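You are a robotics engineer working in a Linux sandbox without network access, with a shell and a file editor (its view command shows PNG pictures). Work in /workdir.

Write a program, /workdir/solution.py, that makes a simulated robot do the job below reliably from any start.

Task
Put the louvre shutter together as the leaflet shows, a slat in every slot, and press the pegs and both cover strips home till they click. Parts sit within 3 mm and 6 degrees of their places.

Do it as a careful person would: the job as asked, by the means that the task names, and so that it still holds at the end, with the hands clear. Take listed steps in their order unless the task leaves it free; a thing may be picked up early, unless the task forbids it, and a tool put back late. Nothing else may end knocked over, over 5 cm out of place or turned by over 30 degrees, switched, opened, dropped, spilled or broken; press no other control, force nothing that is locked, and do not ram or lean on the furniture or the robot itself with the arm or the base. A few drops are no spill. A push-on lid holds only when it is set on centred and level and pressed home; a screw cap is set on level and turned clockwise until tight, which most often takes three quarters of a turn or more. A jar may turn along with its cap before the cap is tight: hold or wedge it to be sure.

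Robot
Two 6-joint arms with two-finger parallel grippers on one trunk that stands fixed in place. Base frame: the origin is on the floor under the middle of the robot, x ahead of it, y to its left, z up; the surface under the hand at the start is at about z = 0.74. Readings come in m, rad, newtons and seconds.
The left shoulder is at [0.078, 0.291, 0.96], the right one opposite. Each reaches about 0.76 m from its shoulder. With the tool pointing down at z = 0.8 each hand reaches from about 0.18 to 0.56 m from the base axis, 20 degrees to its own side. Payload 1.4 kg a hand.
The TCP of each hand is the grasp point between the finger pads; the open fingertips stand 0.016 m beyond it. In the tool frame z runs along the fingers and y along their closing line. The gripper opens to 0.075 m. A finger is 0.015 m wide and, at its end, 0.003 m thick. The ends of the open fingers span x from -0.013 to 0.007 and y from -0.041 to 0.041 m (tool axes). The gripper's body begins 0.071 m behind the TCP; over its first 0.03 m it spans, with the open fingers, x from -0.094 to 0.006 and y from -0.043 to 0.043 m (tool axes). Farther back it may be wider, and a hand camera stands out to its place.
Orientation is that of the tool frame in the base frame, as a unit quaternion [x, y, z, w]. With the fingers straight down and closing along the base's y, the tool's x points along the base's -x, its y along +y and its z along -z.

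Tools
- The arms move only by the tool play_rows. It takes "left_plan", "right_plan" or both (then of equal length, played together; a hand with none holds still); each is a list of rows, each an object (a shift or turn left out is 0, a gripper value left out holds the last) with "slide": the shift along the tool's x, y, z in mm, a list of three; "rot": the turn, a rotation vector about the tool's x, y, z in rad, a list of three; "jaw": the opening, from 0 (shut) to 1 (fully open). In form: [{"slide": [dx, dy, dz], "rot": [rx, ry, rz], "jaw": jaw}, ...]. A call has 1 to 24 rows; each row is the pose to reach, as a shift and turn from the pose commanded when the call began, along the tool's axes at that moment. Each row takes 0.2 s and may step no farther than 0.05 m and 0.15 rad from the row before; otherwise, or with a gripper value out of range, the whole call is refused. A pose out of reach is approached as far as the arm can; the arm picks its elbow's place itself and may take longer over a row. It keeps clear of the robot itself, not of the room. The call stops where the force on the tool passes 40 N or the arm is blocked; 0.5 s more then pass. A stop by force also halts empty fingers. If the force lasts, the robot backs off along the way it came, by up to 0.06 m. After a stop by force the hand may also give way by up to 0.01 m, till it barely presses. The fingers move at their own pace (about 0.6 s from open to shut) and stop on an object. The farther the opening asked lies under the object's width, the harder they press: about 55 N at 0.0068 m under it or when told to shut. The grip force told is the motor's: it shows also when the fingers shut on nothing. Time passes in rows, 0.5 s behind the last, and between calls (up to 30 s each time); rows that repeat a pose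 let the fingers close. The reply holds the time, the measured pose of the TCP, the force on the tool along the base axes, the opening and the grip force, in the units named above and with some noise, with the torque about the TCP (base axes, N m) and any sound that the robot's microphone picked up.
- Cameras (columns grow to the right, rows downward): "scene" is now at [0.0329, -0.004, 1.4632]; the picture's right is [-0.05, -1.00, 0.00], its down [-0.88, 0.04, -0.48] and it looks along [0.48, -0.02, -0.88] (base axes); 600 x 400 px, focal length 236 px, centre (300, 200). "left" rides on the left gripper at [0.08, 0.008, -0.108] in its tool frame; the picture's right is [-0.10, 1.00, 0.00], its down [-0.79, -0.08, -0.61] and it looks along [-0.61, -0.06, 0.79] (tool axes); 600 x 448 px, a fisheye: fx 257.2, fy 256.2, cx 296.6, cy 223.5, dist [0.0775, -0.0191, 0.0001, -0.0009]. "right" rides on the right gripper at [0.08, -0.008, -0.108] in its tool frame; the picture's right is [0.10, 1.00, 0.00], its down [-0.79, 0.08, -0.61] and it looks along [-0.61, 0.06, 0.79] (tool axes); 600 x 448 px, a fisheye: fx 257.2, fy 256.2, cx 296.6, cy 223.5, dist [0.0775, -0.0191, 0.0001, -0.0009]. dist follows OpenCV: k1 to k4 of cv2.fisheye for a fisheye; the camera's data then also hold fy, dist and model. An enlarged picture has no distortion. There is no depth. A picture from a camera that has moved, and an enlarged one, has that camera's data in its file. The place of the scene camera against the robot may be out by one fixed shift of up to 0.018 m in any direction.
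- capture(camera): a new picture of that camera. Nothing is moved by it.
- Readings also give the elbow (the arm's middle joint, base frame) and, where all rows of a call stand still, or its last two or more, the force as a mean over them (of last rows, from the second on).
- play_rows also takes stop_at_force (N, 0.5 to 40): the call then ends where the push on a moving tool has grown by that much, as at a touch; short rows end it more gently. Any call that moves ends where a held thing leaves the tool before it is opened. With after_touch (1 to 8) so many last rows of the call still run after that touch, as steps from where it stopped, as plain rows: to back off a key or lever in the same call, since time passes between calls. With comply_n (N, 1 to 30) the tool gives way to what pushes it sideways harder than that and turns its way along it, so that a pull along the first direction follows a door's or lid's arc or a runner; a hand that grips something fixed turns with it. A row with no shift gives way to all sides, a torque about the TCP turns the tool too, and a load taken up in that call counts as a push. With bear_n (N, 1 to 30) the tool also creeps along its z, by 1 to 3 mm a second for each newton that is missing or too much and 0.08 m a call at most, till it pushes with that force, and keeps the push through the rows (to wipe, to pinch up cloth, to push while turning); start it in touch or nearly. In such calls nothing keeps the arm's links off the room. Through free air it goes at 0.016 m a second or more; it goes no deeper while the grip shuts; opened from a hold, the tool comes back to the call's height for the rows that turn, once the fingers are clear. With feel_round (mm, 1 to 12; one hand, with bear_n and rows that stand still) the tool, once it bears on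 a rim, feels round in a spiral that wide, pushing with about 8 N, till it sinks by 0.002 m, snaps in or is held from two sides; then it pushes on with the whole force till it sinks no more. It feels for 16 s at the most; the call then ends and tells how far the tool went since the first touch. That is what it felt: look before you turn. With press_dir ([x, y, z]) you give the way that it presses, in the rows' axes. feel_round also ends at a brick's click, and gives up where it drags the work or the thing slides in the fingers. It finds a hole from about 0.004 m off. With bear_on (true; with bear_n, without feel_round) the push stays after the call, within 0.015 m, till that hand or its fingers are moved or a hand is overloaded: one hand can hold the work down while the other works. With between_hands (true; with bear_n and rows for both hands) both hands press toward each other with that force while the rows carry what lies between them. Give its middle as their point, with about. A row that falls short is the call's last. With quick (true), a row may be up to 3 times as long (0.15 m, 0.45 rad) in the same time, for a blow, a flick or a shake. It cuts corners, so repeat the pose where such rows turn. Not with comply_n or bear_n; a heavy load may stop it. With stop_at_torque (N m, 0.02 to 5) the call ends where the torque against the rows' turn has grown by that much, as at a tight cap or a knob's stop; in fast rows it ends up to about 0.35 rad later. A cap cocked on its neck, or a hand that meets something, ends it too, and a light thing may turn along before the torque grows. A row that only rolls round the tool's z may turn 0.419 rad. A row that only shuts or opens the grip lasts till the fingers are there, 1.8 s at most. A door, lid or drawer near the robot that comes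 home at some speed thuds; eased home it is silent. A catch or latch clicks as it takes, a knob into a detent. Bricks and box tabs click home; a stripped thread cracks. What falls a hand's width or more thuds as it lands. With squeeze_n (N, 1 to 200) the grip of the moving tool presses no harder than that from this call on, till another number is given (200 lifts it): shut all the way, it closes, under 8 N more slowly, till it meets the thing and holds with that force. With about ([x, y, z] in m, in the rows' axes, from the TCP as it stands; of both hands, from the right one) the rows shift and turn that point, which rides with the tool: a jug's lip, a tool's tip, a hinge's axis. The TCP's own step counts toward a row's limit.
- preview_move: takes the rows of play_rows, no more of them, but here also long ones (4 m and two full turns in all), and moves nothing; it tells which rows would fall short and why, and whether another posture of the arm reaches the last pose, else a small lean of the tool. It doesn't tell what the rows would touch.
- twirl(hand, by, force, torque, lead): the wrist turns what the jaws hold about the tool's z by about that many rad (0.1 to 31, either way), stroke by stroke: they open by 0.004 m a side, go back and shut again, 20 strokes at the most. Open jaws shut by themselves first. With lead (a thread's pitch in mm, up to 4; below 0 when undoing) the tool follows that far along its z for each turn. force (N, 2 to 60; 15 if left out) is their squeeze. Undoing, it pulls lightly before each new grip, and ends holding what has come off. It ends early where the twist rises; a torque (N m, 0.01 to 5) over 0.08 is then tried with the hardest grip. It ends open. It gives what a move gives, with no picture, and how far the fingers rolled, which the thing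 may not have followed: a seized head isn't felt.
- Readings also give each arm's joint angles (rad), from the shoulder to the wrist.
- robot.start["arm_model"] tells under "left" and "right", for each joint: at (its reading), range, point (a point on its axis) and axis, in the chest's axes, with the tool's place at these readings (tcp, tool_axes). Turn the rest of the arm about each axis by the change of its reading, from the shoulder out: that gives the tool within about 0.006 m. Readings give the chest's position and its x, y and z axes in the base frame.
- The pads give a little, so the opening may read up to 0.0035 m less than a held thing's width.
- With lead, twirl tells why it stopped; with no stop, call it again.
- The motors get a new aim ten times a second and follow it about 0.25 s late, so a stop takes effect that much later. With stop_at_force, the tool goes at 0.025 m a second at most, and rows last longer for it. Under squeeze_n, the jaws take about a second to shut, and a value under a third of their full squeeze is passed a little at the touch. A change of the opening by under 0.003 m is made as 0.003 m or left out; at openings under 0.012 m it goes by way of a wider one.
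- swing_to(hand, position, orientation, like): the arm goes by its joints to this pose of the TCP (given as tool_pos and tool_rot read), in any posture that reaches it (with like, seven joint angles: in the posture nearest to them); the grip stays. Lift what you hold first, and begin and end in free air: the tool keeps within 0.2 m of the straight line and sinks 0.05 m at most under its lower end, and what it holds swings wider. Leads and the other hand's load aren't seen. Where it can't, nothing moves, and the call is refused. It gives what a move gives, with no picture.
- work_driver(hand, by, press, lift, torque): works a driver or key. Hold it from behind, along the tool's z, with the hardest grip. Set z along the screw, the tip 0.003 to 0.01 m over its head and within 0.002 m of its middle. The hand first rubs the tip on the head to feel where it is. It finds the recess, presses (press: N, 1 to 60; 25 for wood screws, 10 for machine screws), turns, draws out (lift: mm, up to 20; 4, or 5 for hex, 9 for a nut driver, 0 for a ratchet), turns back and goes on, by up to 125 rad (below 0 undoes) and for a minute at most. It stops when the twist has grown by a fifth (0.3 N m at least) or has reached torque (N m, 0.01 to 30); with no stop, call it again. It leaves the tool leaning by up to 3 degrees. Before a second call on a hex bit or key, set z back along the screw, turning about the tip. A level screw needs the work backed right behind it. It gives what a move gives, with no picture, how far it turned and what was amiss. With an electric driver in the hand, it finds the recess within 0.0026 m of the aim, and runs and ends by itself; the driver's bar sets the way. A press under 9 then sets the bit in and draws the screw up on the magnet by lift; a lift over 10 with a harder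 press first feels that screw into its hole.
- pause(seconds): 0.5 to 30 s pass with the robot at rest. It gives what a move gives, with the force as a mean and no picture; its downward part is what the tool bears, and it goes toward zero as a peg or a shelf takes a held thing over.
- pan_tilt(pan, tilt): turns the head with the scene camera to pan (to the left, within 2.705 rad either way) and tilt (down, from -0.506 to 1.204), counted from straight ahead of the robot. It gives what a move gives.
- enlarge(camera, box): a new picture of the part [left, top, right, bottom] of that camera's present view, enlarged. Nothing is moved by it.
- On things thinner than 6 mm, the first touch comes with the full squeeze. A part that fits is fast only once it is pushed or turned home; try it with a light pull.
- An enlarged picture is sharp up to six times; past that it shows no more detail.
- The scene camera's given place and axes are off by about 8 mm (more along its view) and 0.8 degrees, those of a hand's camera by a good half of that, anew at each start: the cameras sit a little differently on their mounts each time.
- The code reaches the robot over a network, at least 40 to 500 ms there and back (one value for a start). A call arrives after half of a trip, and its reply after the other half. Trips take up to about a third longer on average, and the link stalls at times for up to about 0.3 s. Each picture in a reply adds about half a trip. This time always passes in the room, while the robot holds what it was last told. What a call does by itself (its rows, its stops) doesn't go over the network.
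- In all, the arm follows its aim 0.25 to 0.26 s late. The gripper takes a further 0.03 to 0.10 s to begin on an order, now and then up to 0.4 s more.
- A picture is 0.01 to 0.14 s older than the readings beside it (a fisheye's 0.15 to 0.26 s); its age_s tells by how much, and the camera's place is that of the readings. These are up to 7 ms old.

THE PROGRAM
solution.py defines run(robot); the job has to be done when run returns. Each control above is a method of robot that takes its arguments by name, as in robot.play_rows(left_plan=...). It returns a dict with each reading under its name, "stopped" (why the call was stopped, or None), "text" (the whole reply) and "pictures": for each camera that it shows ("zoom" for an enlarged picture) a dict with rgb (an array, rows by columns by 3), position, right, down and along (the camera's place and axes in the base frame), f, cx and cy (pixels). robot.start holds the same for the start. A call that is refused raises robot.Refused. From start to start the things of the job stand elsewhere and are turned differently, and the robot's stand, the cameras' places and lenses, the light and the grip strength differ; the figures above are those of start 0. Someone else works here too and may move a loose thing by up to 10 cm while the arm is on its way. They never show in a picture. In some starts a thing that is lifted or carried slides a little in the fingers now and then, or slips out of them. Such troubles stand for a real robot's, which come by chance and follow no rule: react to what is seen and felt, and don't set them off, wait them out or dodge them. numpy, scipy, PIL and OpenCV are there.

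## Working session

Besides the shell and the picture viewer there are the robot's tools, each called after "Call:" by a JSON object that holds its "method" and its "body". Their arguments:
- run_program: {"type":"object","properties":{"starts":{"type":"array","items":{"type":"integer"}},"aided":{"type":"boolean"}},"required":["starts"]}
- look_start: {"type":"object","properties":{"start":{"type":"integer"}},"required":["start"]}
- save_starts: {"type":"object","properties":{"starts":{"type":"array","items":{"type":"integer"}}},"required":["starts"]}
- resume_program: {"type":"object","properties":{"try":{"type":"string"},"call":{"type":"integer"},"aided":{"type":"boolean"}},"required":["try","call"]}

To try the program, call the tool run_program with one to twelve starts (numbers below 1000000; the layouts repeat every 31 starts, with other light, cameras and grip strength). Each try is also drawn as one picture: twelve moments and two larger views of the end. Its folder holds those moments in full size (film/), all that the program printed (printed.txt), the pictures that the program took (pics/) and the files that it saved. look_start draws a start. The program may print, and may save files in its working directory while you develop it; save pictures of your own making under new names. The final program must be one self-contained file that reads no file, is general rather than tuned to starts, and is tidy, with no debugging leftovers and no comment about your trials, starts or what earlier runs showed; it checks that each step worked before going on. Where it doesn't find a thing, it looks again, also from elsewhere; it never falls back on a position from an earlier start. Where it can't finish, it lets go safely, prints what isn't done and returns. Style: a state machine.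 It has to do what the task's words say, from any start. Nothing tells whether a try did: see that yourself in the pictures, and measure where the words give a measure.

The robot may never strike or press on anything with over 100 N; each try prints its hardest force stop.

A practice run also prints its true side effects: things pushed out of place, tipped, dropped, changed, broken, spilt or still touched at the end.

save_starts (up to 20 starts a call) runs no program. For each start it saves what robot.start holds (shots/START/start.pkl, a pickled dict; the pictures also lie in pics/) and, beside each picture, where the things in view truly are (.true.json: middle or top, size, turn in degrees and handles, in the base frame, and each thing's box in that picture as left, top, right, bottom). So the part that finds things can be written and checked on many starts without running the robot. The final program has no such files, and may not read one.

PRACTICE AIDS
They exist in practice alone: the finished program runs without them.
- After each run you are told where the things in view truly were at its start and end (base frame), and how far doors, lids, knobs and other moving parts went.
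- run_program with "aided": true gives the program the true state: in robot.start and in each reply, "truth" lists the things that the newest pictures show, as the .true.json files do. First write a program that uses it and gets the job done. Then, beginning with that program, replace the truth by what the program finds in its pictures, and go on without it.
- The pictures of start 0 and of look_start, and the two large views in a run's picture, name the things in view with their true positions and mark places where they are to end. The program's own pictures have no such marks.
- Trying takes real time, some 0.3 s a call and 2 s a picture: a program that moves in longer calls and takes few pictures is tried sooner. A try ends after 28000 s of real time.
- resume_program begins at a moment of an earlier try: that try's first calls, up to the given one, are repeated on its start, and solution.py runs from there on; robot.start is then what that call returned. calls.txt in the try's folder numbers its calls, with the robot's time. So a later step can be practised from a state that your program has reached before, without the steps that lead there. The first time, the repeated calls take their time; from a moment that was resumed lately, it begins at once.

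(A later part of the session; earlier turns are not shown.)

```bash
cd /workdir && cat src/e_hand.py src/f_cell.py
```

```text
# ---------------------------------------------------------------- the hands

def tool_down(yaw, position, pitch=0.0):
    """Fingers down, the camera toward the robot at yaw 0; a pitch above 0 lifts the camera."""
    return flat(*position, yaw) @ DOWN @ turn(y=pitch)


class Hand:
    """An arm with its gripper and camera; it takes true poses and works against its joints' friction."""
    FINGERS, PALM, LINKS = {s: finger_shape(s) for s in (-1, 1)}, palm_shape(), link_shapes()
    FRICTION = np.array([4.9, 7.5, 2.6, 3.5, 4.0, 3.1]) * MM
    FLEX = np.array([0.216, 0.054, 0.012, 0.025, 0.127, 0.07])
    BACKLASH = np.array([2.1, 0, 0, 0, 0, 0]) * MM
    LEARNING = np.array([0.15, 0.15, 0.12, 0.15, 0.3, 0.3])
    MOST_YIELD, MOST_SWING = 0.18, 0.12

    def __init__(self, cell, name):
        self.cell, self.name, self.side = cell, name, SIDE[name]
        start = cell.robot.start
        self.aim = self.motors = self.motors_of(start)
        self.arm = ArmModel(cell.belief, self.side, self.aim)
        self.mount = inv(forward(self.side, self.aim)) @ camera_pose(start['pictures'][name])
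        self.camera = Body(cell.belief, self.mount, np.array([5, 5, 5, 8, 8, 8]) * MM, self.arm)
        self.view = View(start['pictures'][name], self.camera)
        self.lag, self.drag, self.backlash = np.zeros((3, 6))
        self.calibrated, self.adrift, self.lessons, self.misses = False, False, 0, 0
        self.held = self.way_out = None
        self.rest = inverse(self.side, tool_down(0, (0.19, 0.3 * self.side, 1.0), -0.15))
        self.rest[0] = 0.0 if name == 'left' else -1.0
        self.read(start)

    def motors_of(self, reply):
        """The joint readings, refined by the finer reading of the tool's place."""
        q = np.delete(reply[self.name + '_joint angles'], 2)
        links = chain(self.side, q)
        J = joint_twists(self.side, links, links[-1][:3, 3])[:3]
        return q + J.T @ np.linalg.solve(J @ J.T + 0.01 * np.eye(3), reply[self.name + '_tool_pos'] - links[-1][:3, 3])

    def sense(self, motors):
        """The links stay behind their motors by backlash, and by flex under the motors' torque."""
        self.backlash = np.clip(self.backlash + 0.8 * (motors - self.motors), -self.BACKLASH, self.BACKLASH)
        self.motors = motors
        self.arm.read(motors - self.FLEX * (self.aim - motors) - self.backlash)

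    def read(self, reply):
        self.sense(self.motors_of(reply))
        self.width, self.force = reply[self.name + '_grip_width'], np.array(reply[self.name + '_force'])

    def tool(self):
        return self.arm.world()

    def span(self):
        """How thick the held part is between the pads."""
        return 2 * self.held.shape.half[np.abs(self.held.T[1, :3]).argmax()]

    def holds(self):
        return -3.5 * MM < self.width - self.span() < 2 * MM

    def doubt_grip(self, sigma):
        """Allows for the held part having moved between the pads."""
        self.held.doubt(sigma, squared(inv(self.held.T) @ shift(z=8 * MM)))

    def solids(self):
        """Shapes and poses of everything on this arm that can hide something."""
        T, pad = self.tool(), (self.span() if self.held else self.width) / 2
        return ([(shape, T @ shift(y=s * pad)) for s, shape in self.FINGERS.items()]
                + [(self.PALM, T)] + [(shape, self.arm.links[i]) for i, shape in self.LINKS.items()])

    def spheres(self, T, q, opening):
        """Centres (N, spheres, 3) and radii of spheres round the hand and the arm, for N poses."""
        local = SPHERES[:, :3] + np.multiply.outer(np.broadcast_to(opening, len(T)), np.outer(SPHERES[:, 4], EY) / 2)
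        hand = local @ T[:, :3, :3].transpose(0, 2, 1) + T[:, None, :3, 3]
        q = q + self.arm.bias(self.arm.load)
        out = np.stack([np.cos(q[:, 0]), -self.side * np.sin(q[:, 0]), 0 * q[:, 0]], -1)
        upper, fore = (out * np.sin(a)[:, None] + EZ * np.cos(a)[:, None]
                       for a in (q[:, 1], q[:, 1] + q[:, 2] - FOREARM_BEND))
        elbow = arm_base(self.side) + 0.02 * out + UPPER_ARM * upper
        arm = np.stack([elbow - 0.09 * upper] + [elbow + FOREARM * fore * k / 3 for k in range(4)], 1)
        return np.concatenate([hand, apply(self.arm.seat(), arm)], 1), np.r_[SPHERES[:, 3], [0.062] * 5]

    def bulk(self, T=None):
        """Centres and radii of spheres that the other arm has to keep out of, now or at another pose."""
        T = self.tool() if T is None else T
        centres, radii = self.spheres(T[None], self.arm.rough_joints(T[None]), self.width)
        load = apply(T @ self.held.T, self.held.shape.hull()) if self.held else np.zeros((0, 3))
        return np.vstack([centres[0], load]), np.r_[radii + self.cell.arms_apart, [15 * MM] * len(load)]

    def would_see(self, T, points):
        """The share of some points that the camera has in view, above the gripper, at tool poses (..., 4, 4)."""
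        cameras = T @ self.mount
        pixels = self.view.lens((points - cameras[..., None, :3, 3]) @ cameras[..., :3, :3])
        return (self.view.shows(pixels, 30) & (pixels[..., 1] < 0.68 * self.view.size[1])).mean(-1)

    def play(self, aims, jaw=None, step=35 * MM, hold=1, **options):
        """Runs the motors' aim through joint angles; tells whether it got through unstopped."""
        path = []
        for a, b in zip([self.aim] + list(aims), aims):
            for count in itertools.count(1):
                part = [a + (b - a) * i / count for i in range(count + 1)]
                poses = [forward(self.side, q) for q in part]
                moves = np.array([twist(A, B) for A, B in zip(poses, poses[1:])])
                if (norm(moves[:, :3]).max() <= step and norm(moves[:, 3:]).max() <= min(0.14, 8 * step)
                        and np.abs(b - a).max() <= count * self.MOST_SWING):
                    break
            path += part[1:]
        jaw_row = 2 * len(path) // 3
        path += path[-1:] * hold
        for first in range(0, len(path), 24):
            part, origin = path[first:first + 24], forward(self.side, self.aim)
            moves = [twist(origin, forward(self.side, q)) for q in part]
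            rows = [{'slide': (d[:3] / MM).tolist(), 'rot': d[3:].tolist()} for d in moves]
            if jaw is not None and first <= jaw_row < first + 24:
                rows[jaw_row - first]['jaw'] = float(np.clip(jaw / OPENING, 0, 1))
            reply = self.cell.call('play_rows', **{self.name + '_plan': rows}, **options)
            ended = bool(reply['stopped']) or 'out of reach' in reply['text']
            self.aim = self.aim_shown(reply) if ended else part[-1]
            self.adrift |= ended
            for hand in self.cell.hands:
                hand.read(reply)
            if ended:
                return False
        return True

    def aim_shown(self, reply):
        """Where the motors aim after a call that ended early, by their readings and the force they bear."""
        motors, force = self.motors_of(reply), np.array(reply[self.name + '_force'])
        return motors + self.lag + (self.give(-force) if norm(force) > 4 else self.give(self.weight() * EZ))

    def weight(self):
        return self.held.weight if self.held else 0.0

    def give(self, force):
        """How far the soft joints yield to a force on the tool."""
        return force @ joint_twists(self.side, self.arm.links, self.tool()[:3, 3])[:3] / STIFFNESS * (1 + self.FLEX)

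    def drive(self, goals, force=0 * EZ, **how):
        """Goes through joint readings, aiming ahead for friction and load, and beyond for a push."""
        if self.adrift and norm(self.force) < 4:
            self.aim = self.arm.q + self.lag + self.give(self.weight() * EZ) + self.FRICTION * self.drag
            self.adrift, self.lessons = False, 0
        give, aims = self.give(force + self.weight() * EZ), []
        give *= self.MOST_YIELD / max(np.abs(give).max(), self.MOST_YIELD)
        for goal, last in zip(goals, [self.arm.q] + goals):
            self.drag = np.clip(self.drag + (goal - last) / 0.001, -1, 1)
            aims.append(goal + self.lag + give + self.FRICTION * self.drag)
        return self.play(aims, **how)

    def go(self, goals, free=True, **how):
        """Goes through joint readings; in free air, it learns how far the joints stay behind."""
        if not self.drive(goals, **how):
            raise Setback(f'the {self.name} hand was stopped on its way')
        if free:
            behind = (goals[-1] - self.arm.q) * (np.abs(self.drag) > 0.9)
            self.lessons += 1
            self.lag = np.clip(self.lag + np.maximum(self.LEARNING, 1 / self.lessons) * behind, -0.05, 0.05)
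            self.adrift |= np.abs(behind).max() > 0.06

    def straight(self, poses, pace):
        """Joint readings along straight lines through some poses."""
        goals = []
        for A, B in zip([self.tool()] + list(poses), poses):
            d = twist(A, B)
            count = int(np.ceil(max(norm(d[:3]) / pace, norm(d[3:]) / 0.1, 1)))
            goals += [self.arm.joints_for(between(A, B, (i + 1) / count)) for i in range(count)]
        return goals

    def line(self, *poses, pace=10 * MM, **how):
        self.go(self.straight(poses, pace), step=pace + 6 * MM, **how)

    def push(self, T, force):
        """Aims so far beyond a pose that the soft joints push with that force when held there."""
        return self.drive([self.arm.joints_for(T)], force, step=8 * MM)

    def relax(self):
        """Takes the push off."""
        self.drag = np.zeros(6)
        self.drive([self.arm.q], step=15 * MM)

    def grip(self, opening):
        return self.play([self.aim], jaw=opening, hold=2)


# ---------------------------------------------------------------- the robot and what it sees

PALE = {'stile', 'rail', 'slat', 'strip', 'peg holder'}
FRAME_BOX = shift(y=-STILE_Y - 15 * MM), np.array([160, 118, 16]) * MM
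ANYHOW = np.array([3, 3, 6, 120, 120, 80]) * MM  # the doubt about something that does not lie flat
Guess = collections.namedtuple('Guess', 'parent T sigma')


class Part(Body):
    """A part of the kit or a stand; `seat` is its place in the shutter once it has been put there.

    A small part is `astray` when it was found off its stand, and is then taken with other grasps.
    `last` is the place where it was last known for sure.
    """

    def __init__(self, belief, name, shape, *ways):
        super().__init__(belief, np.eye(4), np.zeros(6), None, shape, name)
        self.ways, self.found, self.astray = ways, False, False
        self.seat = self.origin = self.last = None
        self.weight, self.bulky, self.failures = 8 * shape.half.prod() * 5000, shape.half.min() > 10 * MM, []

    @property
    def grasps(self):
        return self.ways[self.astray]

    def mistrust(self, hand):
        """A cost for each grasp, by how like it is to those of moves that have failed."""
        return sum(1.5 * np.exp(-apart(self.grasps.held, move.grasp.held) / 0.04) for move in self.failures
                   if move.hand is hand)

    def known(self):
        return self.found and self.bearer().found

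    def bearer(self):
        """The part on the bench or in a hand that this one rides on, or else itself."""
        return self.parent.bearer() if isinstance(self.parent, Part) else self

    def place(self, parent, T, sigma):
        """Sets its pose in the room, and lets it ride on a parent from now on."""
        self.put(parent, T if parent is None else inv(parent.world()) @ T, sigma)

    def shoved(self, sigma):
        """Allows for its having moved along and about the room's axes."""
        self.doubt(sigma, pose(self.world()[:3, :3].T))

    def suppose(self, guess):
        self.place(guess.parent, guess.T, np.zeros(6))
        self.shoved(guess.sigma)

    def stray(self):
        """Notes that it merely rests where it is believed to be."""
        self.suppose(Guess(None, self.world(), ANYHOW / 3))
        self.astray = True


class Seat:
    """A place in the shutter: a pose on a host stile, the way in, and how far the part goes along it."""

    def __init__(self, name, host, local, way, depth, mouths=()):
        self.name, self.host, self.local, self.way, self.depth = name, host, local, np.array(way), depth * MM
        self.mouths, self.part, self.turn = np.array(mouths), None, np.eye(4)
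        self.done, self.snaps, self.presses, self.mends = False, 0, 0, 0

    def fill(self, part):
        self.part, part.seat = part, self

    def vacate(self):
        self.part.seat = self.part = None
        self.turn, self.done, self.snaps, self.presses, self.mends = np.eye(4), False, 0, 0, 0

    def direction(self):
        return self.host.world()[:3, :3] @ self.way

    def outside(self, distance):
        """The shift, in the seat's own axes, of a part that still has that far to go."""
        return shift(*-distance * self.way @ self.local[:3, :3])


class Kit:
    """The parts, the stands that they come in, and the seats in the order of the leaflet.

    `drawn` tells how far the slat rack has been drawn toward the robot.
    """
    IN_HOLDER, IN_RACK, ON_TRESTLE = np.array([(0.4, 0.4, 0.3, 15, 15, 0), (1.5, 0.5, 0.2, 20, 2, 8),
                                               (1.5, 1.5, 1, 2, 2, 10)]) * MM
    PLAY = {'rail': np.array([0.4, 0.5, 0, 0, 0, 7]) * MM, 'stile': np.array([0, 1, 0, 0, 0, 6]) * MM}

    def __init__(self, belief):
        def bar(name, shape, places, symmetric=False):
            return Part(belief, name, shape, bar_grasps(shape, places, symmetric))

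        def small(count, name, shape, grasps):
            ways = grasps(shape), grasps(shape, astray=True)
            return [Part(belief, name, shape, *ways) for _ in range(count)]

        self.stiles = [bar('stile', stile_shape(side), (0, -30, 30, -60, 60, -90, 90, -120, 120)) for side in (1, -1)]
        self.rails = [bar('rail', rail_shape(), (0, -20, 20, -40, 40), symmetric=True) for _ in range(2)]
        self.pegs = small(4, 'peg', peg_shape(), peg_grasps)
        self.slats = small(9, 'slat', slat_shape(), slat_grasps)
        self.strips = small(2, 'strip', strip_shape(), strip_grasps)
        self.holder = bar('peg holder', stand_shape((68, 20, 11), solid=True), (0,))
        self.rack = Part(belief, 'slat rack', stand_shape((52, 160, 12)))
        self.trestle = Part(belief, 'strip rack', stand_shape((56, 46, 8)))
        self.stocks = {'peg': self.stock(self.holder, self.pegs, (32, 0, 0), 14.5, self.IN_HOLDER),
                       'slat': self.stock(self.rack, self.slats, (0, 33, 0), 16, self.IN_RACK),
                       'strip': self.stock(self.trestle, self.strips, (0, 57, 0), 13, self.ON_TRESTLE)}
        self.bars, self.drawn = self.stiles + self.rails, 0.0
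        self.pieces = self.bars + self.pegs + self.slats + self.strips
        self.parts = self.pieces + [self.holder, self.rack, self.trestle]
        first, second = self.stiles
        across, slant = turn(z=np.pi / 2), turn(y=SLOT_SLANT)
        self.seats = [Seat('stile', first, np.eye(4), -EZ, 0)]
        ends = (RAIL_X, -RAIL_X)
        self.seats += [Seat('rail', first, shift(x, -STILE_Y) @ across, EY, 26, [(x, 0, 0)]) for x in ends]
        self.seats += [Seat('stile', first, shift(y=-2 * STILE_Y), EY, 26, [(x, -2 * STILE_Y, 0) for x in ends])]
        self.seats += [Seat('peg', stile, shift(x, side * (PEG_Y - STILE_Y), 8 * MM), -EZ, 28.5)
                       for x in ends for stile, side in ((first, 1), (second, -1))]
        self.seats += [Seat('slat', first, shift(x, -STILE_Y, 16 * MM) @ slant @ shift(z=-19.33 * MM) @ across,
                            -slant[:3, 2], 38) for x in SLOT_X]
        self.seats += [Seat('strip', stile, shift(0, side * (PIN_Y - STILE_Y), 21 * MM), -EZ, 10)
                       for stile, side in ((first, 1), (second, -1))]
        self.frame_seats, self.peg_seats, self.slat_seats = self.seats[:4], self.seats[4:8], self.seats[8:17]

    @staticmethod
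    def stock(stand, parts, pitch, height, sigma):
        """Sets parts in a row on their stand, with pitch and height in mm; gives the stand and the places."""
        for k, part in enumerate(parts):
            place = np.array(pitch) * (k - (len(parts) - 1) / 2) + height * EZ
            part.put(stand, shift(*place * MM), sigma)
            part.found = True
        return stand, [part.T for part in parts]

    def missing(self):
        return [part for part in self.pieces if not part.known()]

    def carried_by(self, parent):
        return [part for part in self.parts if part.parent is parent]

    def lose(self, part):
        """Notes that a part has to be searched for; the frame's bars are only ever lost together."""
        if part.seat and part not in self.bars:
            part.seat.vacate()
        if part.parent or not part.astray:
            part.last = part.world()[:3, 3]
        if not part.seat:
            part.place(None, part.world(), on_plane(4 * MM, 0.03))
            part.found = False

    def recover(self, part, seat):
        """Notes that a small part has turned up: in a seat that was free, on its stand, or astray."""
        part.found, part.astray = True, part.parent is None
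        if part.parent is seat.host and self.to_go(seat, part) < seat.depth - 5 * MM:
            seat.fill(part)
            self.settle(seat, self.to_go(seat, part))
        elif part.parent is seat.host:
            part.stray()

    def settle(self, seat, proud):
        """Believes a part in its seat, about that far out."""
        if seat.part.astray:
            seat.part.astray, seat.turn = False, np.eye(4)
        sigma = np.abs(seat.outside(2 * MM + max(proud, 0) / 2)[:3, 3]) + 0.6 * MM
        T = self.seat_pose(seat) @ seat.outside(max(proud, 0)) @ seat.turn
        seat.part.place(seat.host, T, np.r_[sigma, 0.005, 0.005, 0.012])

    def shove(self, share=1.0):
        """Allows for a push having moved the frame, set it askew, or opened joints that have no pegs yet."""
        first, second = self.stiles
        first.doubt(share * SHOVED)
        riders = [part for part in self.carried_by(first) if part.name not in ('peg', 'strip')]
        for part in riders:
            if part.name in self.PLAY and not all(seat.snaps for seat in self.peg_seats):
                part.doubt(share * self.PLAY[part.name])
        if second in riders:
            moves = {part: (PEG_Y, 0, 0, 0, 0, 1) for part in riders} | {second: (2 * PEG_Y, 0, 0, 0, 0, 0)}
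            first.belief.loosen({part: 0.012 * share * np.array(move) for part, move in moves.items()})

    def racking(self):
        """How far the second stile is shifted along the first."""
        return twist(self.stiles[0].world(), self.stiles[1].world())[0]

    def planned(self, seat):
        """A seat's pose on the first stile, in a true frame."""
        return seat.local if seat.host is self.stiles[0] else self.seats[3].local @ seat.local

    def seat_pose(self, seat, square=True):
        """Where a part belongs, given the frame as it truly lies; the second stile may follow askew rails."""
        T = seat.host.world() @ seat.local
        if seat is self.frame_seats[3] and not square:
            tips = [apply(inv(T) @ rail.world(), [(s * 86 * MM, 0, 0) for s in (-1, 1)]) for rail in self.rails]
            return T @ shift(np.mean([ends[ends[:, 1].argmin(), 0] for ends in tips]))
        if seat in self.slat_seats:
            other = self.stiles[1].world() @ shift(y=2 * STILE_Y) @ seat.local
            return pose(rot((0, 0, self.racking() / (2 * STILE_Y))) @ T[:3, :3], (T + other)[:3, 3] / 2)
        return T

    def to_go(self, seat, part):
        """How far the hindmost end of a part still has to go into a seat."""
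        span = {'stile': RAIL_X, 'slat': 60 * MM, 'strip': PIN_X}.get(part.name, 0)
        ends = apply(part.world(), [(s * span, 0, 0) for s in (-1, 1)])
        return ((self.seat_pose(seat)[:3, 3] - ends) @ seat.direction()).max()

    def skew(self, seat, part):
        """How far a bar in a seat is turned on the bench from where it belongs."""
        return abs(twist(self.seat_pose(seat) @ seat.turn, part.world())[5])

    def suiting(self, seat):
        if seat.name == 'stile':
            return [self.stiles[seat is not self.seats[0]]]
        return [part for part in self.parts if part.name == seat.name]

    def layout(self, *without):
        return {part: part.world() for part in self.parts if part.known() and part not in without}


class Cell:
    """The link to the robot, with the belief about its arms, its cameras and the parts."""

    def __init__(self, robot):
        self.robot, self.belief, self.snaps, self.arms_apart = robot, Belief(), 0, 38 * MM
        self.left, self.right = self.hands = [Hand(self, name) for name in SIDE]
        self.kit = Kit(self.belief)
        self.group = Body(self.belief, np.eye(4), np.zeros(6), None, Shape(np.zeros(3)))
        self.head = self.overview = None

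    def other(self, hand):
        return self.left if hand is self.right else self.right

    def call(self, control, **arguments):
        reply = getattr(self.robot, control)(**arguments)
        self.snaps += len(re.findall('snap|click', str(reply.get('heard'))))
        if 'meet the other arm' in reply['text']:
            self.arms_apart = min(self.arms_apart + 12 * MM, 65 * MM)
        return reply

    def picture(self, camera, box=None):
        if box is None:
            return self.robot.capture(camera=camera)['pictures'][camera]
        return self.robot.enlarge(camera=camera, box=[int(v) for v in box])['pictures']['zoom']

    def hand_view(self, hand, points=None):
        """The whole picture of a hand's camera, or one enlarged round some points."""
        box = None
        if points is not None:
            pixels = hand.view.project(points)
            span = np.clip(np.ptp(pixels, axis=0).max(), 120, 320)
            low = np.clip((pixels.min(0) + pixels.max(0) - span) / 2, 0, hand.view.size - span)
            box = np.r_[low, low + span]
        picture = self.picture(hand.name, box)
        q = inverse(hand.side, camera_pose(picture) @ inv(hand.mount))
        if np.abs(q - hand.motors).max() < 0.02:
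            hand.sense(q)
        return View(picture, hand.camera)

    def scene_view(self, points=None):
        """The whole scene picture, or one enlarged round some points."""
        if points is None:
            picture = self.picture('scene')
            if self.head is None:
                mount = Body(self.belief, flat(*picture['position'], 0), np.array([0, 0, 17, 14, 14, 0]) * MM)
                self.head = Body(self.belief, inv(mount.T) @ camera_pose(picture), np.zeros(6), mount)
            self.overview = View(picture, self.head)
            return self.overview
        pixels, size = self.overview.project(points), self.overview.size
        span = size * np.clip((np.ptp(pixels, axis=0) / size).max(), 1 / 6, 1)
        low = np.clip((pixels.min(0) + pixels.max(0) - span) / 2, 0, size - span)
        return View(self.picture('scene', np.r_[low, low + span]), self.head)

    def frame_view(self):
        return self.scene_view(apply(self.kit.stiles[0].world() @ FRAME_BOX[0], block(FRAME_BOX[1])))

    def outline(self, view, body):
        """A fit yet to be solved, which leaves out edges that are hidden or lie before wood of the same shade."""
        others = [(part.shape, T, 2 * MM if part.name == 'strip' and part.parent is body else -0.3 * MM,
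                   {'slat'} != {body.name, part.name} <= PALE) for part, T in self.kit.layout(body).items()]
        for hand in () if view.past else self.hands:
            margin = 6 * MM if view.camera is not hand.camera else 0.2 * MM if body is hand.held else 0.7 * MM
            others += [(shape, T, margin, False) for shape, T in hand.solids()]
        return Fit(view, body, others)

    def fit(self, view, body):
        return self.outline(view, body).solve()

    def fit_wider(self, view, fit, add_doubt, gain=0.15, least=0.7):
        """Tries a poor fit again with more doubt, which is kept only if it explains the picture far better."""
        cov = self.belief.cov.copy()
        add_doubt()
        wider = self.fit(view, fit.body)
        SEEN.append(f'wider{fit.score:.2f}>{wider.score:.2f}')  #dbg
        if wider.score > max(fit.score + gain, least) and wider.count > fit.count / 2:
            return wider
        self.belief.cov = cov
        return fit

    def see(self, view, body, least=None, widely=True):
        """Looks for a part near where it is believed to be; tells whether it is there, or None if that is unclear."""
        fit, least = self.fit(view, body), least or (0.45 if body.name == 'slat' else 0.55)
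        if widely and body.astray and body.parent is None and fit.score < 0.8:
            fit = self.fit_wider(view, fit, lambda: body.shoved(ANYHOW), 0.1)
        bearer = body.bearer()
        if widely and fit.count >= 30 and fit.score < 0.6 and bearer.parent is None and bearer not in view.anchored:
            fit = self.fit_wider(view, fit, lambda: bearer.shoved(SHOVED))
        SEEN.append(f'{body.name}:{fit.score:.2f}/{fit.count}/{norm(fit.offset[:3]) * 1e3:.1f}')  #dbg
        if fit.score >= least:
            fit.accept()
        if fit.score > 0.85 and fit.count >= 50 and body.seat and body.bulky:
            view.anchored.add(bearer)
        return fit.score >= least or (None if fit.count < 30 or fit.score > 0.3 else False)

    def fit_together(self, view, bars):
        """Fits some bars as one rigid body that rides on the first of them."""
        self.group.parent = bars[0]
        self.group.shape.edges = np.vstack([moved_edges(inv(bars[0].world()) @ bar.world(),
                                                        self.outline(view, bar).edges) for bar in bars])
        return Fit(view, self.group, []).solve()

    def find_frame(self, view):
        """Fits the frame's bars all at once, allowing for a hard shove; tells whether it has had one."""
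        first = self.kit.stiles[0]
        fit = self.fit_together(view, [bar for bar in self.kit.bars if bar.bearer() is first])
        wider = self.fit_wider(view, fit, lambda: first.shoved(4 * SHOVED), 0.08, 0.55)
        if wider is not fit:
            print('   FRAME FOUND', mm(wider.offset), fit.score, wider.score)  #dbg
            wider.accept()
        return wider is not fit

    def see_all(self, view, parts):
        """Looks for some parts; if a bar of the frame is not seen, the whole frame may have moved."""
        seen = {part: self.see(view, part) for part in parts}
        if any(seen[part] is False and part.seat and part.bulky for part in parts) and self.find_frame(view):
            seen = {part: self.see(view, part) for part in parts}
        return seen

    def find_fingers(self, hand):
        """Finds how the hand's camera sits, from the outline of the open fingers."""
        jaws = Body(self.belief, np.eye(4), np.zeros(6), hand.arm, open_jaws_shape())
        fit = Fit(self.hand_view(hand, apply(hand.tool(), 1.15 * jaws.shape.edges[:, 0])), jaws, []).solve()
        if fit.score > 0.4:
            fit.accept()
        return fit.score > 0.4
```

```bash
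cd /workdir && cat src/g_survey.py; cat dev/hooks.py
```

```text
# ---------------------------------------------------------------- the survey

BAR_Z = TABLE + 16 * MM
ROUGH = on_plane(4 * MM, 0.03)
FLAT = on_plane(3 * MM, 0.08)
LIES = {'slat': [turn(x=roll) for roll in (np.pi / 2, 0.9, -0.9, 0)],
        'strip': [turn(x=roll) for roll in (0, 0.65, -0.65)],
        'peg': [turn(y=pitch * np.pi / 2) for pitch in (1, -1, 0.7, -0.7, 0)]}
# A part's colour against that of the bench: the least and the most green, and the least red for that green.
SHADES = {'slat': (1.05, 3.0, 1.0), 'strip': (0.9, 1.7, 1.25), 'peg': (0.2, 0.9, 1.25)}


class Survey:
    """Confirms the parts that are known and searches for the others, with the scene camera or with a hand's.

    What a hand's camera finds lying about, the pictures of a survey with the scene camera have to witness.
    """

    def __init__(self, cell, hand=None, witness=None):
        self.cell, self.kit, self.hand = cell, cell.kit, hand
        if hand:
            self.views = self.tiles = [cell.hand_view(hand)]
            cell.see_all(self.views[0], [part for part in self.kit.layout() if part.shape.pieces])
        else:
            overview = cell.scene_view()
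            self.tiles = [cell.scene_view([(x, y, BAR_Z) for x in (0.2, 0.86) for y in span])
                          for span in ((-0.1, 0.52), (-0.64, -0.02))]
            self.views = self.tiles + [overview]
            self.confirm()
            self.find_stiles()
            self.confirm_joints()
        self.green = bench_colour(self.views)
        self.find_stiles()
        self.find_rails()
        self.find_holder()
        self.find_row(self.kit.rack, (0, 1, 0))
        self.find_row(self.kit.trestle, LIGHT_ON_DARK)
        self.find_row(self.kit.trestle, LIGHT_ON_DARK, count=1)
        for part in self.kit.missing():
            if not part.bulky and not part.found:
                self.find_fallen(part, witness)
        for view in self.views:
            view.past = True

    def bench(self):
        return Bench(self.views, [apply(T, block(part.shape.half)) for part, T in self.kit.layout().items()])

    def view_of(self, T):
        """The picture that has a pose farthest from its rim."""
        return min(self.tiles, key=lambda view: np.abs(view.project(T[:3, 3]) / view.size - 0.5).max())

    def close_view(self, part):
        points = apply(part.world(), block(part.shape.half + 15 * MM))
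        return self.views[0] if self.hand else self.cell.scene_view(points)

    def see(self, part, least=0.5):
        if part.shape.pieces:
            return self.cell.see(self.view_of(part.world()), part, least)
        return self.see_row(part, self.kit.carried_by(part), least - 0.05)

    def see_row(self, stand, witnesses, least):
        """Looks for a rack by some of the parts in it; any others, and those that are not seen there, are lost."""
        fits = [self.cell.fit(self.view_of(part.world()), part) for part in witnesses[::3] + witnesses[-1:]]
        SEEN.append('row:' + ','.join(f'{fit.score:.2f}/{fit.count}' for fit in fits))  #dbg
        if fits and np.average([fit.score for fit in fits], weights=[fit.count + 1 for fit in fits]) < least:
            return False
        for part in self.kit.carried_by(stand):
            if part not in witnesses or self.see(part, 0.4) is False:
                self.kit.lose(part)
        return True

    def confirm(self):
        """A stray that is wanted now is searched for afresh; the frame counts as seen if most of its bars are."""
        wanted = next((seat.name for seat in self.kit.seats if not seat.done), None)
        for part in self.kit.carried_by(None):
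            if part.found and part.seat:
                view = self.cell.frame_view()
                self.kit.shove()
                self.cell.find_frame(view)
                seen = [self.cell.see(view, bar, widely=bar is part) for bar in self.kit.bars if bar.bearer() is part]
                part.found = seen[0] or seen.count(True) > seen.count(False)
            elif part.found:
                part.shoved(on_plane(2 * MM, 0.01))
                part.found = not (part.astray and part.name == wanted) and self.see(part)

    def confirm_joints(self):
        """Till the pegs are in, a bar that is not where it was put may have slipped in its joint or out of it."""
        kit, first = self.kit, self.kit.stiles[0]
        joints = [seat for seat in reversed(kit.frame_seats[1:]) if seat.part and seat.part.parent is first]
        if not joints or not first.found or any(seat.part for seat in kit.peg_seats):
            return
        view, free = self.cell.frame_view(), not any(hand.held for hand in self.cell.hands)
        for seat in joints:
            bar, believed = seat.part, Guess(first, seat.part.world(), SHOVED)
            if not self.cell.see(view, bar, widely=False):
                bar.found = False
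                merit, guess = max(((self.merit(bar, guess, view), guess) for guess in self.in_seat(seat)),
                                   key=lambda pair: pair[0])
                bar.found = True
                bar.suppose(guess if merit > 0.55 else believed)
                self.cell.see(view, bar, widely=False)
                if free:
                    seat.done, seat.mends = False, 0
                if free and merit <= 0.55 and (bar in kit.stiles or not kit.frame_seats[-1].part):
                    seat.vacate()
                    kit.lose(bar)

    def rectangles(self, z, colour, half, count, **more):
        """Poses of likely tops of things at height z that are not part of a bar that is known."""
        known = [(T, part.shape.half) for part, T in self.kit.layout().items() if part in self.kit.bars]
        found = find_bars(top_view(self.views, z), colour, 2 * half[0], 2 * half[1], count, **more)
        return [flat(x, y, z, yaw) for _, x, y, yaw in found
                if all(box_distance(np.array([x, y, BAR_Z]), *box) > 0 for box in known)]

    def best_of(self, part, poses, least):
        """Puts a part at the pose that fits the picture best."""
        fits = []
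        for T in poses:
            part.place(None, T, ROUGH)
            fits.append((self.cell.fit(self.view_of(part.world()), part).score, T))
            if fits[-1][0] > 0.85:
                break
        score, T = max(fits, key=lambda fit: fit[0], default=(0, part.world()))
        part.place(None, T, ROUGH)
        part.found = score > least and self.see(part, least)
        return part.found

    def end_notch(self, view, T, side):
        """How much more the top is marked at the last slot's notch than at the other end."""
        patch = np.array([(x, -side * y, 16) for x in np.linspace(-3, 3, 5) for y in (12, 14, 16)]) * MM
        marks = []
        for x in (SLOT_X[-1], -SLOT_X[-1]):
            notch, face = (sample(view.rgb[..., 1], view.project(apply(T, patch + (x, side * y, 0)))[None])
                           for y in (0, 20 * MM))
            marks.append(np.abs(notch / np.median(face) - 1).mean())
        return marks[0] - marks[1]

    def find_stiles(self):
        """The first stile that is found corrects the camera, so the search for the second begins anew."""
        missing = [stile for stile in self.kit.stiles if not stile.found]
        tops = self.rectangles(BAR_Z + 16 * MM, LIGHT_ON_DARK, missing[0].shape.half, 5) if missing else ()
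        if any(self.is_stile(T @ shift(z=-16 * MM), missing) for T in tops):
            self.find_stiles()

    def is_stile(self, T, missing):
        """The two stiles are mirror images; they differ in the end at which the last slot comes out."""
        probe, fits = missing[0], []
        for flip in (np.eye(4), HALF_TURN):
            probe.place(None, T @ flip, ROUGH)
            fits.append((self.cell.fit(self.view_of(T), probe).score, probe.world()))
        T = max(fits, key=lambda fit: fit[0])[1]
        if not self.best_of(probe, [T @ shift(x * MM) for x in (0, 12, -12, 24, -24)], 0.55):
            return False
        view = self.close_view(probe)
        self.cell.see(view, probe)
        probe.found = self.end_notch(view, probe.world(), 1 if probe is self.kit.stiles[0] else -1) > 0
        return probe.found or (len(missing) > 1 and self.best_of(missing[1], [probe.world() @ HALF_TURN], 0.55))

    def find_rails(self):
        missing = [rail for rail in self.kit.rails if not rail.found]
        poses = self.rectangles(BAR_Z + 16 * MM, LIGHT_ON_DARK, (0.06, 0.018), 14) if missing else []
        for rail in missing:
            if self.best_of(rail, [T @ shift(z=-16 * MM) for T in poses], 0.6):
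                poses = [T for T in poses if norm((T - rail.world())[:2, 3]) > 30 * MM]

    def find_holder(self):
        """The holder is told from other blocks by the pegs that stand in it."""
        holder, pegs = self.kit.holder, self.kit.carried_by(self.kit.holder)
        if holder.found:
            return
        poses = self.rectangles(TABLE + 22 * MM, holder.shape.colour, holder.shape.half, 12)
        for T, flip in itertools.product(poses, (np.eye(4), HALF_TURN)[:1 + (0 < len(pegs) < 4)]):
            holder.place(None, T @ shift(z=-11 * MM) @ flip, ROUGH)
            holder.found = True
            if self.cell.fit(self.view_of(holder.world()), holder).score > 0.45:
                view = self.close_view(holder)
                if self.cell.see(view, holder) and self.standing(view, pegs):
                    return
            holder.found = False

    def standing(self, view, pegs):
        return not pegs or np.mean([self.cell.fit(view, peg).score for peg in pegs]) > 0.4

    def find_row(self, stand, colour, count=None):
        """Finds a rack by the parts that lie side by side in it, or by a few of them and by its wood."""
        parts = self.kit.carried_by(stand)[:count]
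        if stand.found or not parts:
            return
        wood = woodiness(top_view(self.views, TABLE + 5 * MM)) > 0
        floor = np.array([(x, y, 0) for x in np.linspace(-0.8, 0.8, 9) for y in np.linspace(-0.8, 0.8, 9)])
        offsets, half = np.array([part.T[1, 3] for part in parts]), parts[0].shape.half
        top = parts[0].T[2, 3] + half[2]
        for side in (1, -1):
            for T in self.rectangles(TABLE + stand.shape.half[2] + top, colour, half, 3, row=side * offsets):
                stand.place(None, T @ shift(z=-top) @ turn(z=np.pi * (side < 0)), on_plane(2.5 * MM, 0.015))
                wooden = wood[cells(apply(stand.world(), floor * stand.shape.half))].mean() > 0.7
                stand.found = True
                stand.found = wooden and self.see_row(stand, parts, 0.65 if count or self.hand else 0.45)
                if stand.found:
                    return

    def in_seat(self, seat):
        """Guesses at a part that is some way into a seat."""
        sigma = on_plane(4 * MM, 0.04) if seat in self.kit.frame_seats else np.array([2.5, 2.5, 3.5, 20, 20, 20]) * MM
        return [Guess(seat.host, self.kit.seat_pose(seat) @ seat.outside(out) @ seat.turn, sigma)
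                for out in np.arange(0, seat.depth - 5 * MM, 8 * MM)]

    def on_stand(self, part):
        """Guesses at a part that stands at a free place of its stand."""
        stand, places = self.kit.stocks[part.name]
        return [Guess(stand, stand.world() @ T, np.array([2, 2, 2, 30, 30, 30]) * MM) for T in places
                if all(norm((T - other.T)[:3, 3]) > 14 * MM for other in self.kit.carried_by(stand) if other.found)]

    def lying(self, part):
        """Guesses at a part wherever the picture shows its like: flat on the bench, or anyhow on other things."""
        long, wide, thin = np.sort(part.shape.half)[::-1]
        guesses = []
        for height in np.array([0, 22, 44]) * MM + 8 * MM * (part.name == 'strip'):
            found = find_bars(top_view(self.views, TABLE + 2 * thin + height), part.shape.colour, 2 * long, 2 * wide,
                              6, least=0.1, within=(self.hand.tool()[:2, 3], 0.2))
            for (_, x, y, yaw), lie in itertools.product(found, LIES[part.name]):
                level = not height and np.abs(lie[2, :2]).max() > 0.999
                guesses.append(Guess(None, flat(x, y, TABLE + thin + height, yaw) @ lie, FLAT if level else ANYHOW))
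        return guesses

    def refined(self, part, guess):
        """A guess let drift to where it fits best, and one nearer the camera if it then cuts into something."""
        view = self.views[0]
        for _ in range(1 + 2 * (guess.sigma is ANYHOW)):
            part.suppose(guess)
            sight = unit(guess.T[:3, 3] - view.camera.world()[:3, 3]) * (guess.sigma is ANYHOW)
            self.cell.belief.loosen({part: np.r_[12 * MM * sight, 0, 0, 0]})
            guess = guess._replace(T=guess.T @ from_twist(self.cell.fit(view, part).offset))
        nearer = [shift(*-step * MM * sight) @ guess.T for step in range(0, 16, 2)]
        free = next((T for T in nearer if self.room(part, T) > -2 * MM), nearer[0])
        return [guess] + [guess._replace(T=free)] * (free is not nearer[0])

    def room(self, part, T):
        """How far a part at some pose is from the bench and from the parts that are known."""
        points = apply(T, part.shape.hull())
        return min(points[:, 2].min() - TABLE, *(box_distance(points, U, other.shape.half).min()
                                                 for other, U in self.kit.layout().items() if other.shape.pieces))

    def likelihood(self, fit):
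        """How likely a part lies loose where it was fitted: by its colour, its room and where it was last."""
        part, T = fit.body, fit.view.camera.world() @ fit.start @ from_twist(fit.offset)
        half, (darkest, lightest, red) = part.shape.half, SHADES[part.name]
        inside = apply(T, fit.edges[:, 0] * np.where(half < half.max(), 0.45, 0.9))
        r, g, _ = (sample(fit.view.rgb, fit.view.project(inside)[None])[0] / self.green).T
        coloured = np.mean((darkest < g) & (g < lightest) & (r > red * g))
        rests = np.interp(self.room(part, T) / MM, (-10, -3, 14, 28), (0.5, 1, 1, 0.5))
        near = np.exp(-(norm((T[:3, 3] - part.last)[:2]) / 0.15) ** 2) if part.origin else 1
        return min(0.2 + coloured, 1) * rests * (0.75 + 0.25 * near)

    def explained(self, fit):
        """How many edge points a fit explains that no known part does."""
        view = fit.view
        if view.known is None:
            known = [self.cell.outline(view, p).project(np.zeros(6))[:2] for p in self.kit.layout() if p.shape.pieces]
            view.known = [np.vstack(both) for both in zip(np.zeros((2, 0, 2)), *known)]
        pixels, normals, _ = fit.project(fit.offset)
        near = norm(pixels[:, None] - view.known[0]) < 2.2 * MM * view.focal[0] / norm(fit.start[:3, 3])
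        return fit.score * min(1.3 * (~(near & (normals @ view.known[1].T > 0.9)).any(1)).sum(), fit.count)

    def merit(self, part, guess, *views):
        """How well a guess suits some pictures, from 0 to 1; with a second one, it has to suit both as it is."""
        part.suppose(guess._replace(sigma=guess.sigma / len(views) ** 2))
        fits = [self.cell.fit(view, part) for view in views]
        merit = sum(map(self.explained, fits)) / (sum(fit.count for fit in fits) + 8)
        if guess.parent is None and fits[0].count:
            merit *= self.likelihood(fits[0]) - 0.05 * (guess.sigma is ANYHOW)
        return merit

    def find_fallen(self, part, witness):
        """Searches for a small part on its stand and in the next seat, and from close by also where it may lie."""
        seat = next(seat for seat in self.kit.seats if seat.name == part.name and not seat.part)
        guesses = self.on_stand(part) + self.in_seat(seat) * bool(seat.host.seat)
        guesses += self.lying(part) if self.hand else []
        guesses.sort(key=lambda guess: -self.merit(part, guess, self.view_of(guess.T)))
        guesses, rated = guesses[:12 if self.hand else 3], []
        for guess in sum(([guess] if guess.parent else self.refined(part, guess) for guess in guesses), []):
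            part.suppose(guess)
            views = [self.views[0], witness.view_of(guess.T)] if self.hand else [self.close_view(part)]
            rated.append((self.merit(part, guess, *views), guess, views))
        print('FALLEN', part.name, bool(self.hand), [(round(float(m), 2), getattr(g.parent, 'name', 0), mm(g.T[:3, 3]).round().tolist(), g.T[2, :3].round(1).tolist()) for m, g, _ in sorted(rated, key=lambda e: -e[0])[:6]])  #dbg
        merit, guess, views = max(rated, key=lambda entry: entry[0], default=(0, None, []))
        if merit > 0.6:
            part.suppose(guess._replace(sigma=guess.sigma / len(views)))
            if [self.cell.see(view, part, widely=False) for view in views][0]:
                return self.kit.recover(part, seat)
        part.place(None, shift(*part.last), ROUGH)


# ======== dev hooks
import pickle, time
np.set_printoptions(precision=4, suppress=True, linewidth=170)
WALL=[0,0]; SEEN=[]; LOG=[]; CALLS=[]; NCALL=[0]
def _clean(r): return {k:v for k,v in r.items() if k not in('pictures','arm_model')}
_call=Cell.call
def call(self,control,**a):
    t0=time.time(); r=_call(self,control,**a); NCALL[0]+=1; WALL[0]+=time.time()-t0
    CALLS.append(dict(n=NCALL[0],wall=time.time()-t0,control=control,a=a,r=_clean(r),q={H.name:H.arm.q.copy() for H in self.hands}))
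    if r.get('heard'): print(f"[{NCALL[0]}] SOUND",r.get('heard'))
    if r['stopped']: print(f"[{NCALL[0]}] STOP {r['stopped'][:150]}")
    if 'out of reach' in r['text']: print(f"[{NCALL[0]}] SHORT",[l[50:] for l in r['text'].splitlines() if 'out of reach' in l])
    return r
Cell.call=call
_picture=Cell.picture
def picture(self,camera,box=None):
    t0=time.time(); p=_picture(self,camera,box); NCALL[0]+=1; WALL[1]+=time.time()-t0
    pickle.dump(dict(n=NCALL[0],tag=str(NCALL[0]),cam=camera,box=box,pic=p,r=CALLS[-1]['r'] if CALLS else None),_LOG); _LOG.flush(); return p
Cell.picture=picture
def dump():
    print('wall calls/pics',np.round(WALL),'cpu',round(time.process_time()))
    pickle.dump(CALLS,open('calls.pkl','wb'))
import sys,types,builtins,traceback
_OUT=open('out.txt','w',buffering=1); _LOG=open('logs.pkl','wb')
def print(*a,**k): builtins.print(*a,**k,file=_OUT)
def _alias():
    m=types.ModuleType('<run_path>'); m.__dict__.update(globals()); sys.modules['<run_path>']=m
def say(h,*tag):
    print(NCALL[0],h.name[0],*tag,'F',np.round(h.force,1),'w',round(h.width*1e3,1))
def mm(v): return np.round(np.asarray(v)*1e3,1)
def save_state(j):
    _alias(); c=j.cell; r=c.robot; c.robot=None; o,sc=c.overview,j.scene; c.overview=j.scene=None
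    pickle.dump((j,NCALL[0]),open(f'state_{NCALL[0]}.pkl','wb')); c.robot=r; c.overview=o; j.scene=sc
_choose=Job.choose
def choose(self):
    n=sum(s.done for s in self.kit.seats)
    if n>=UNTIL or time.time()-T0>BUDGET: return None
    seat=next((s for s in self.kit.seats if not s.done),None)
    if seat and not seat.part: save_state(self)
    return _choose(self)
Job.choose=choose
_begin=Job.begin
def begin(self):
    m=self.move
    if m:
        g=m.grasp; extra=('roll',g.roll,'taken',mm(g.taken[:3,3]),'lean',np.round(g.taken[:2,2],2)) if g else ('held',)
        what='mend' if m.part.seat and m.skill=='insert' else m.skill+'!'*(m.skill=='lay' and not m.seat)
        print(f'=== {NCALL[0]} t={CALLS[-1]["r"]["time"] if CALLS else 0} wall={time.time()-T0:.0f} seat',self.kit.seats.index(self.seat or self.kit.seats[0]),m.hand.name,m.part.name,what,round(m.cost,1),*extra)
    return _begin(self)
Job.begin=begin
T0=time.time()
def run(robot):
    try:
        if RESUME:
            _alias(); j,NCALL[0]=pickle.load(open(RESUME,'rb')); j.cell.robot=robot; j.cell.scene_view(); j.run(j.choose)
        else:
            j=Job(robot); j.run(j.clear_view)
        print('END',[int(s.done) for s in j.kit.seats])
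    except Exception: print(traceback.format_exc())
    dump()

def on_drop(j,hand,part):
    print('DROP',part.name,mm(part.world()[:3,3]))
_survey=Job.survey
def survey(j):
    if j.worker:
        _alias(); c=j.cell; r=c.robot; c.robot=None; o,sc=c.overview,j.scene; c.overview=j.scene=None
        pickle.dump((j,NCALL[0]),open(f'survey_{NCALL[0]}.pkl','wb')); c.robot=r; c.overview=o; j.scene=sc
    t0=time.time(); n=NCALL[0]; SEEN.clear(); s=_survey(j); print(n,'SURVEY',round(time.time()-t0),'s; missing',[p.name for p in j.kit.missing()],*SEEN[:30]); return s
Job.survey=survey
_search=Job.search
def search(j):
    print(NCALL[0],'SEARCH',mm(j.lookouts[-1])); s=_search(j); print('   missing',[p.name for p in j.kit.missing()],'astray',[(p.name,mm(p.world()[:3,3]),p.world()[2,:3].round(2)) for p in j.kit.pieces if p.astray]); return s
Job.search=search
_travel=Worker.travel
def travel(w,hand,goal,jaw=None):
    seat=next((s for s in w.kit.seats if not s.done),None); n=w.kit.seats.index(seat) if seat else -1
    if hand.held and n in PLAN and hand.held.name==seat.name and not hand.held.seat:
        u=PLAN.pop(n); stops=w.planner.route(hand,goal); q=np.vstack([np.linspace(a,b,12) for a,b in zip([hand.arm.q]+stops,stops)])
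        P=np.array([hand.arm.pose_at(a)[:2,3] for a in q]); d=np.r_[0,np.cumsum(norm(np.diff(P,axis=0)))]; k=min(int(np.searchsorted(d,u*d[-1])),len(q)-1)
        hand.go(stops[:k//12]+[q[k]]); print(NCALL[0],'FORCED DROP',hand.held.name,mm(hand.held.world()[:3,3]))
        hand.grip(hand.span()+12*MM); hand.grip(SHUT); raise Setback('forced drop')
    return _travel(w,hand,goal,jaw)
Worker.travel=travel
PLAN={}
_init=Job.__init__
def init(j,robot):
    _init(j,robot); sig=np.r_[robot.start['left_tool_pos'],robot.start['right_tool_pos']]
    for s,plan in DROPS:
        if norm(sig-s)<4*MM: PLAN.update(plan); print('PLAN',plan)
Job.__init__=init
```

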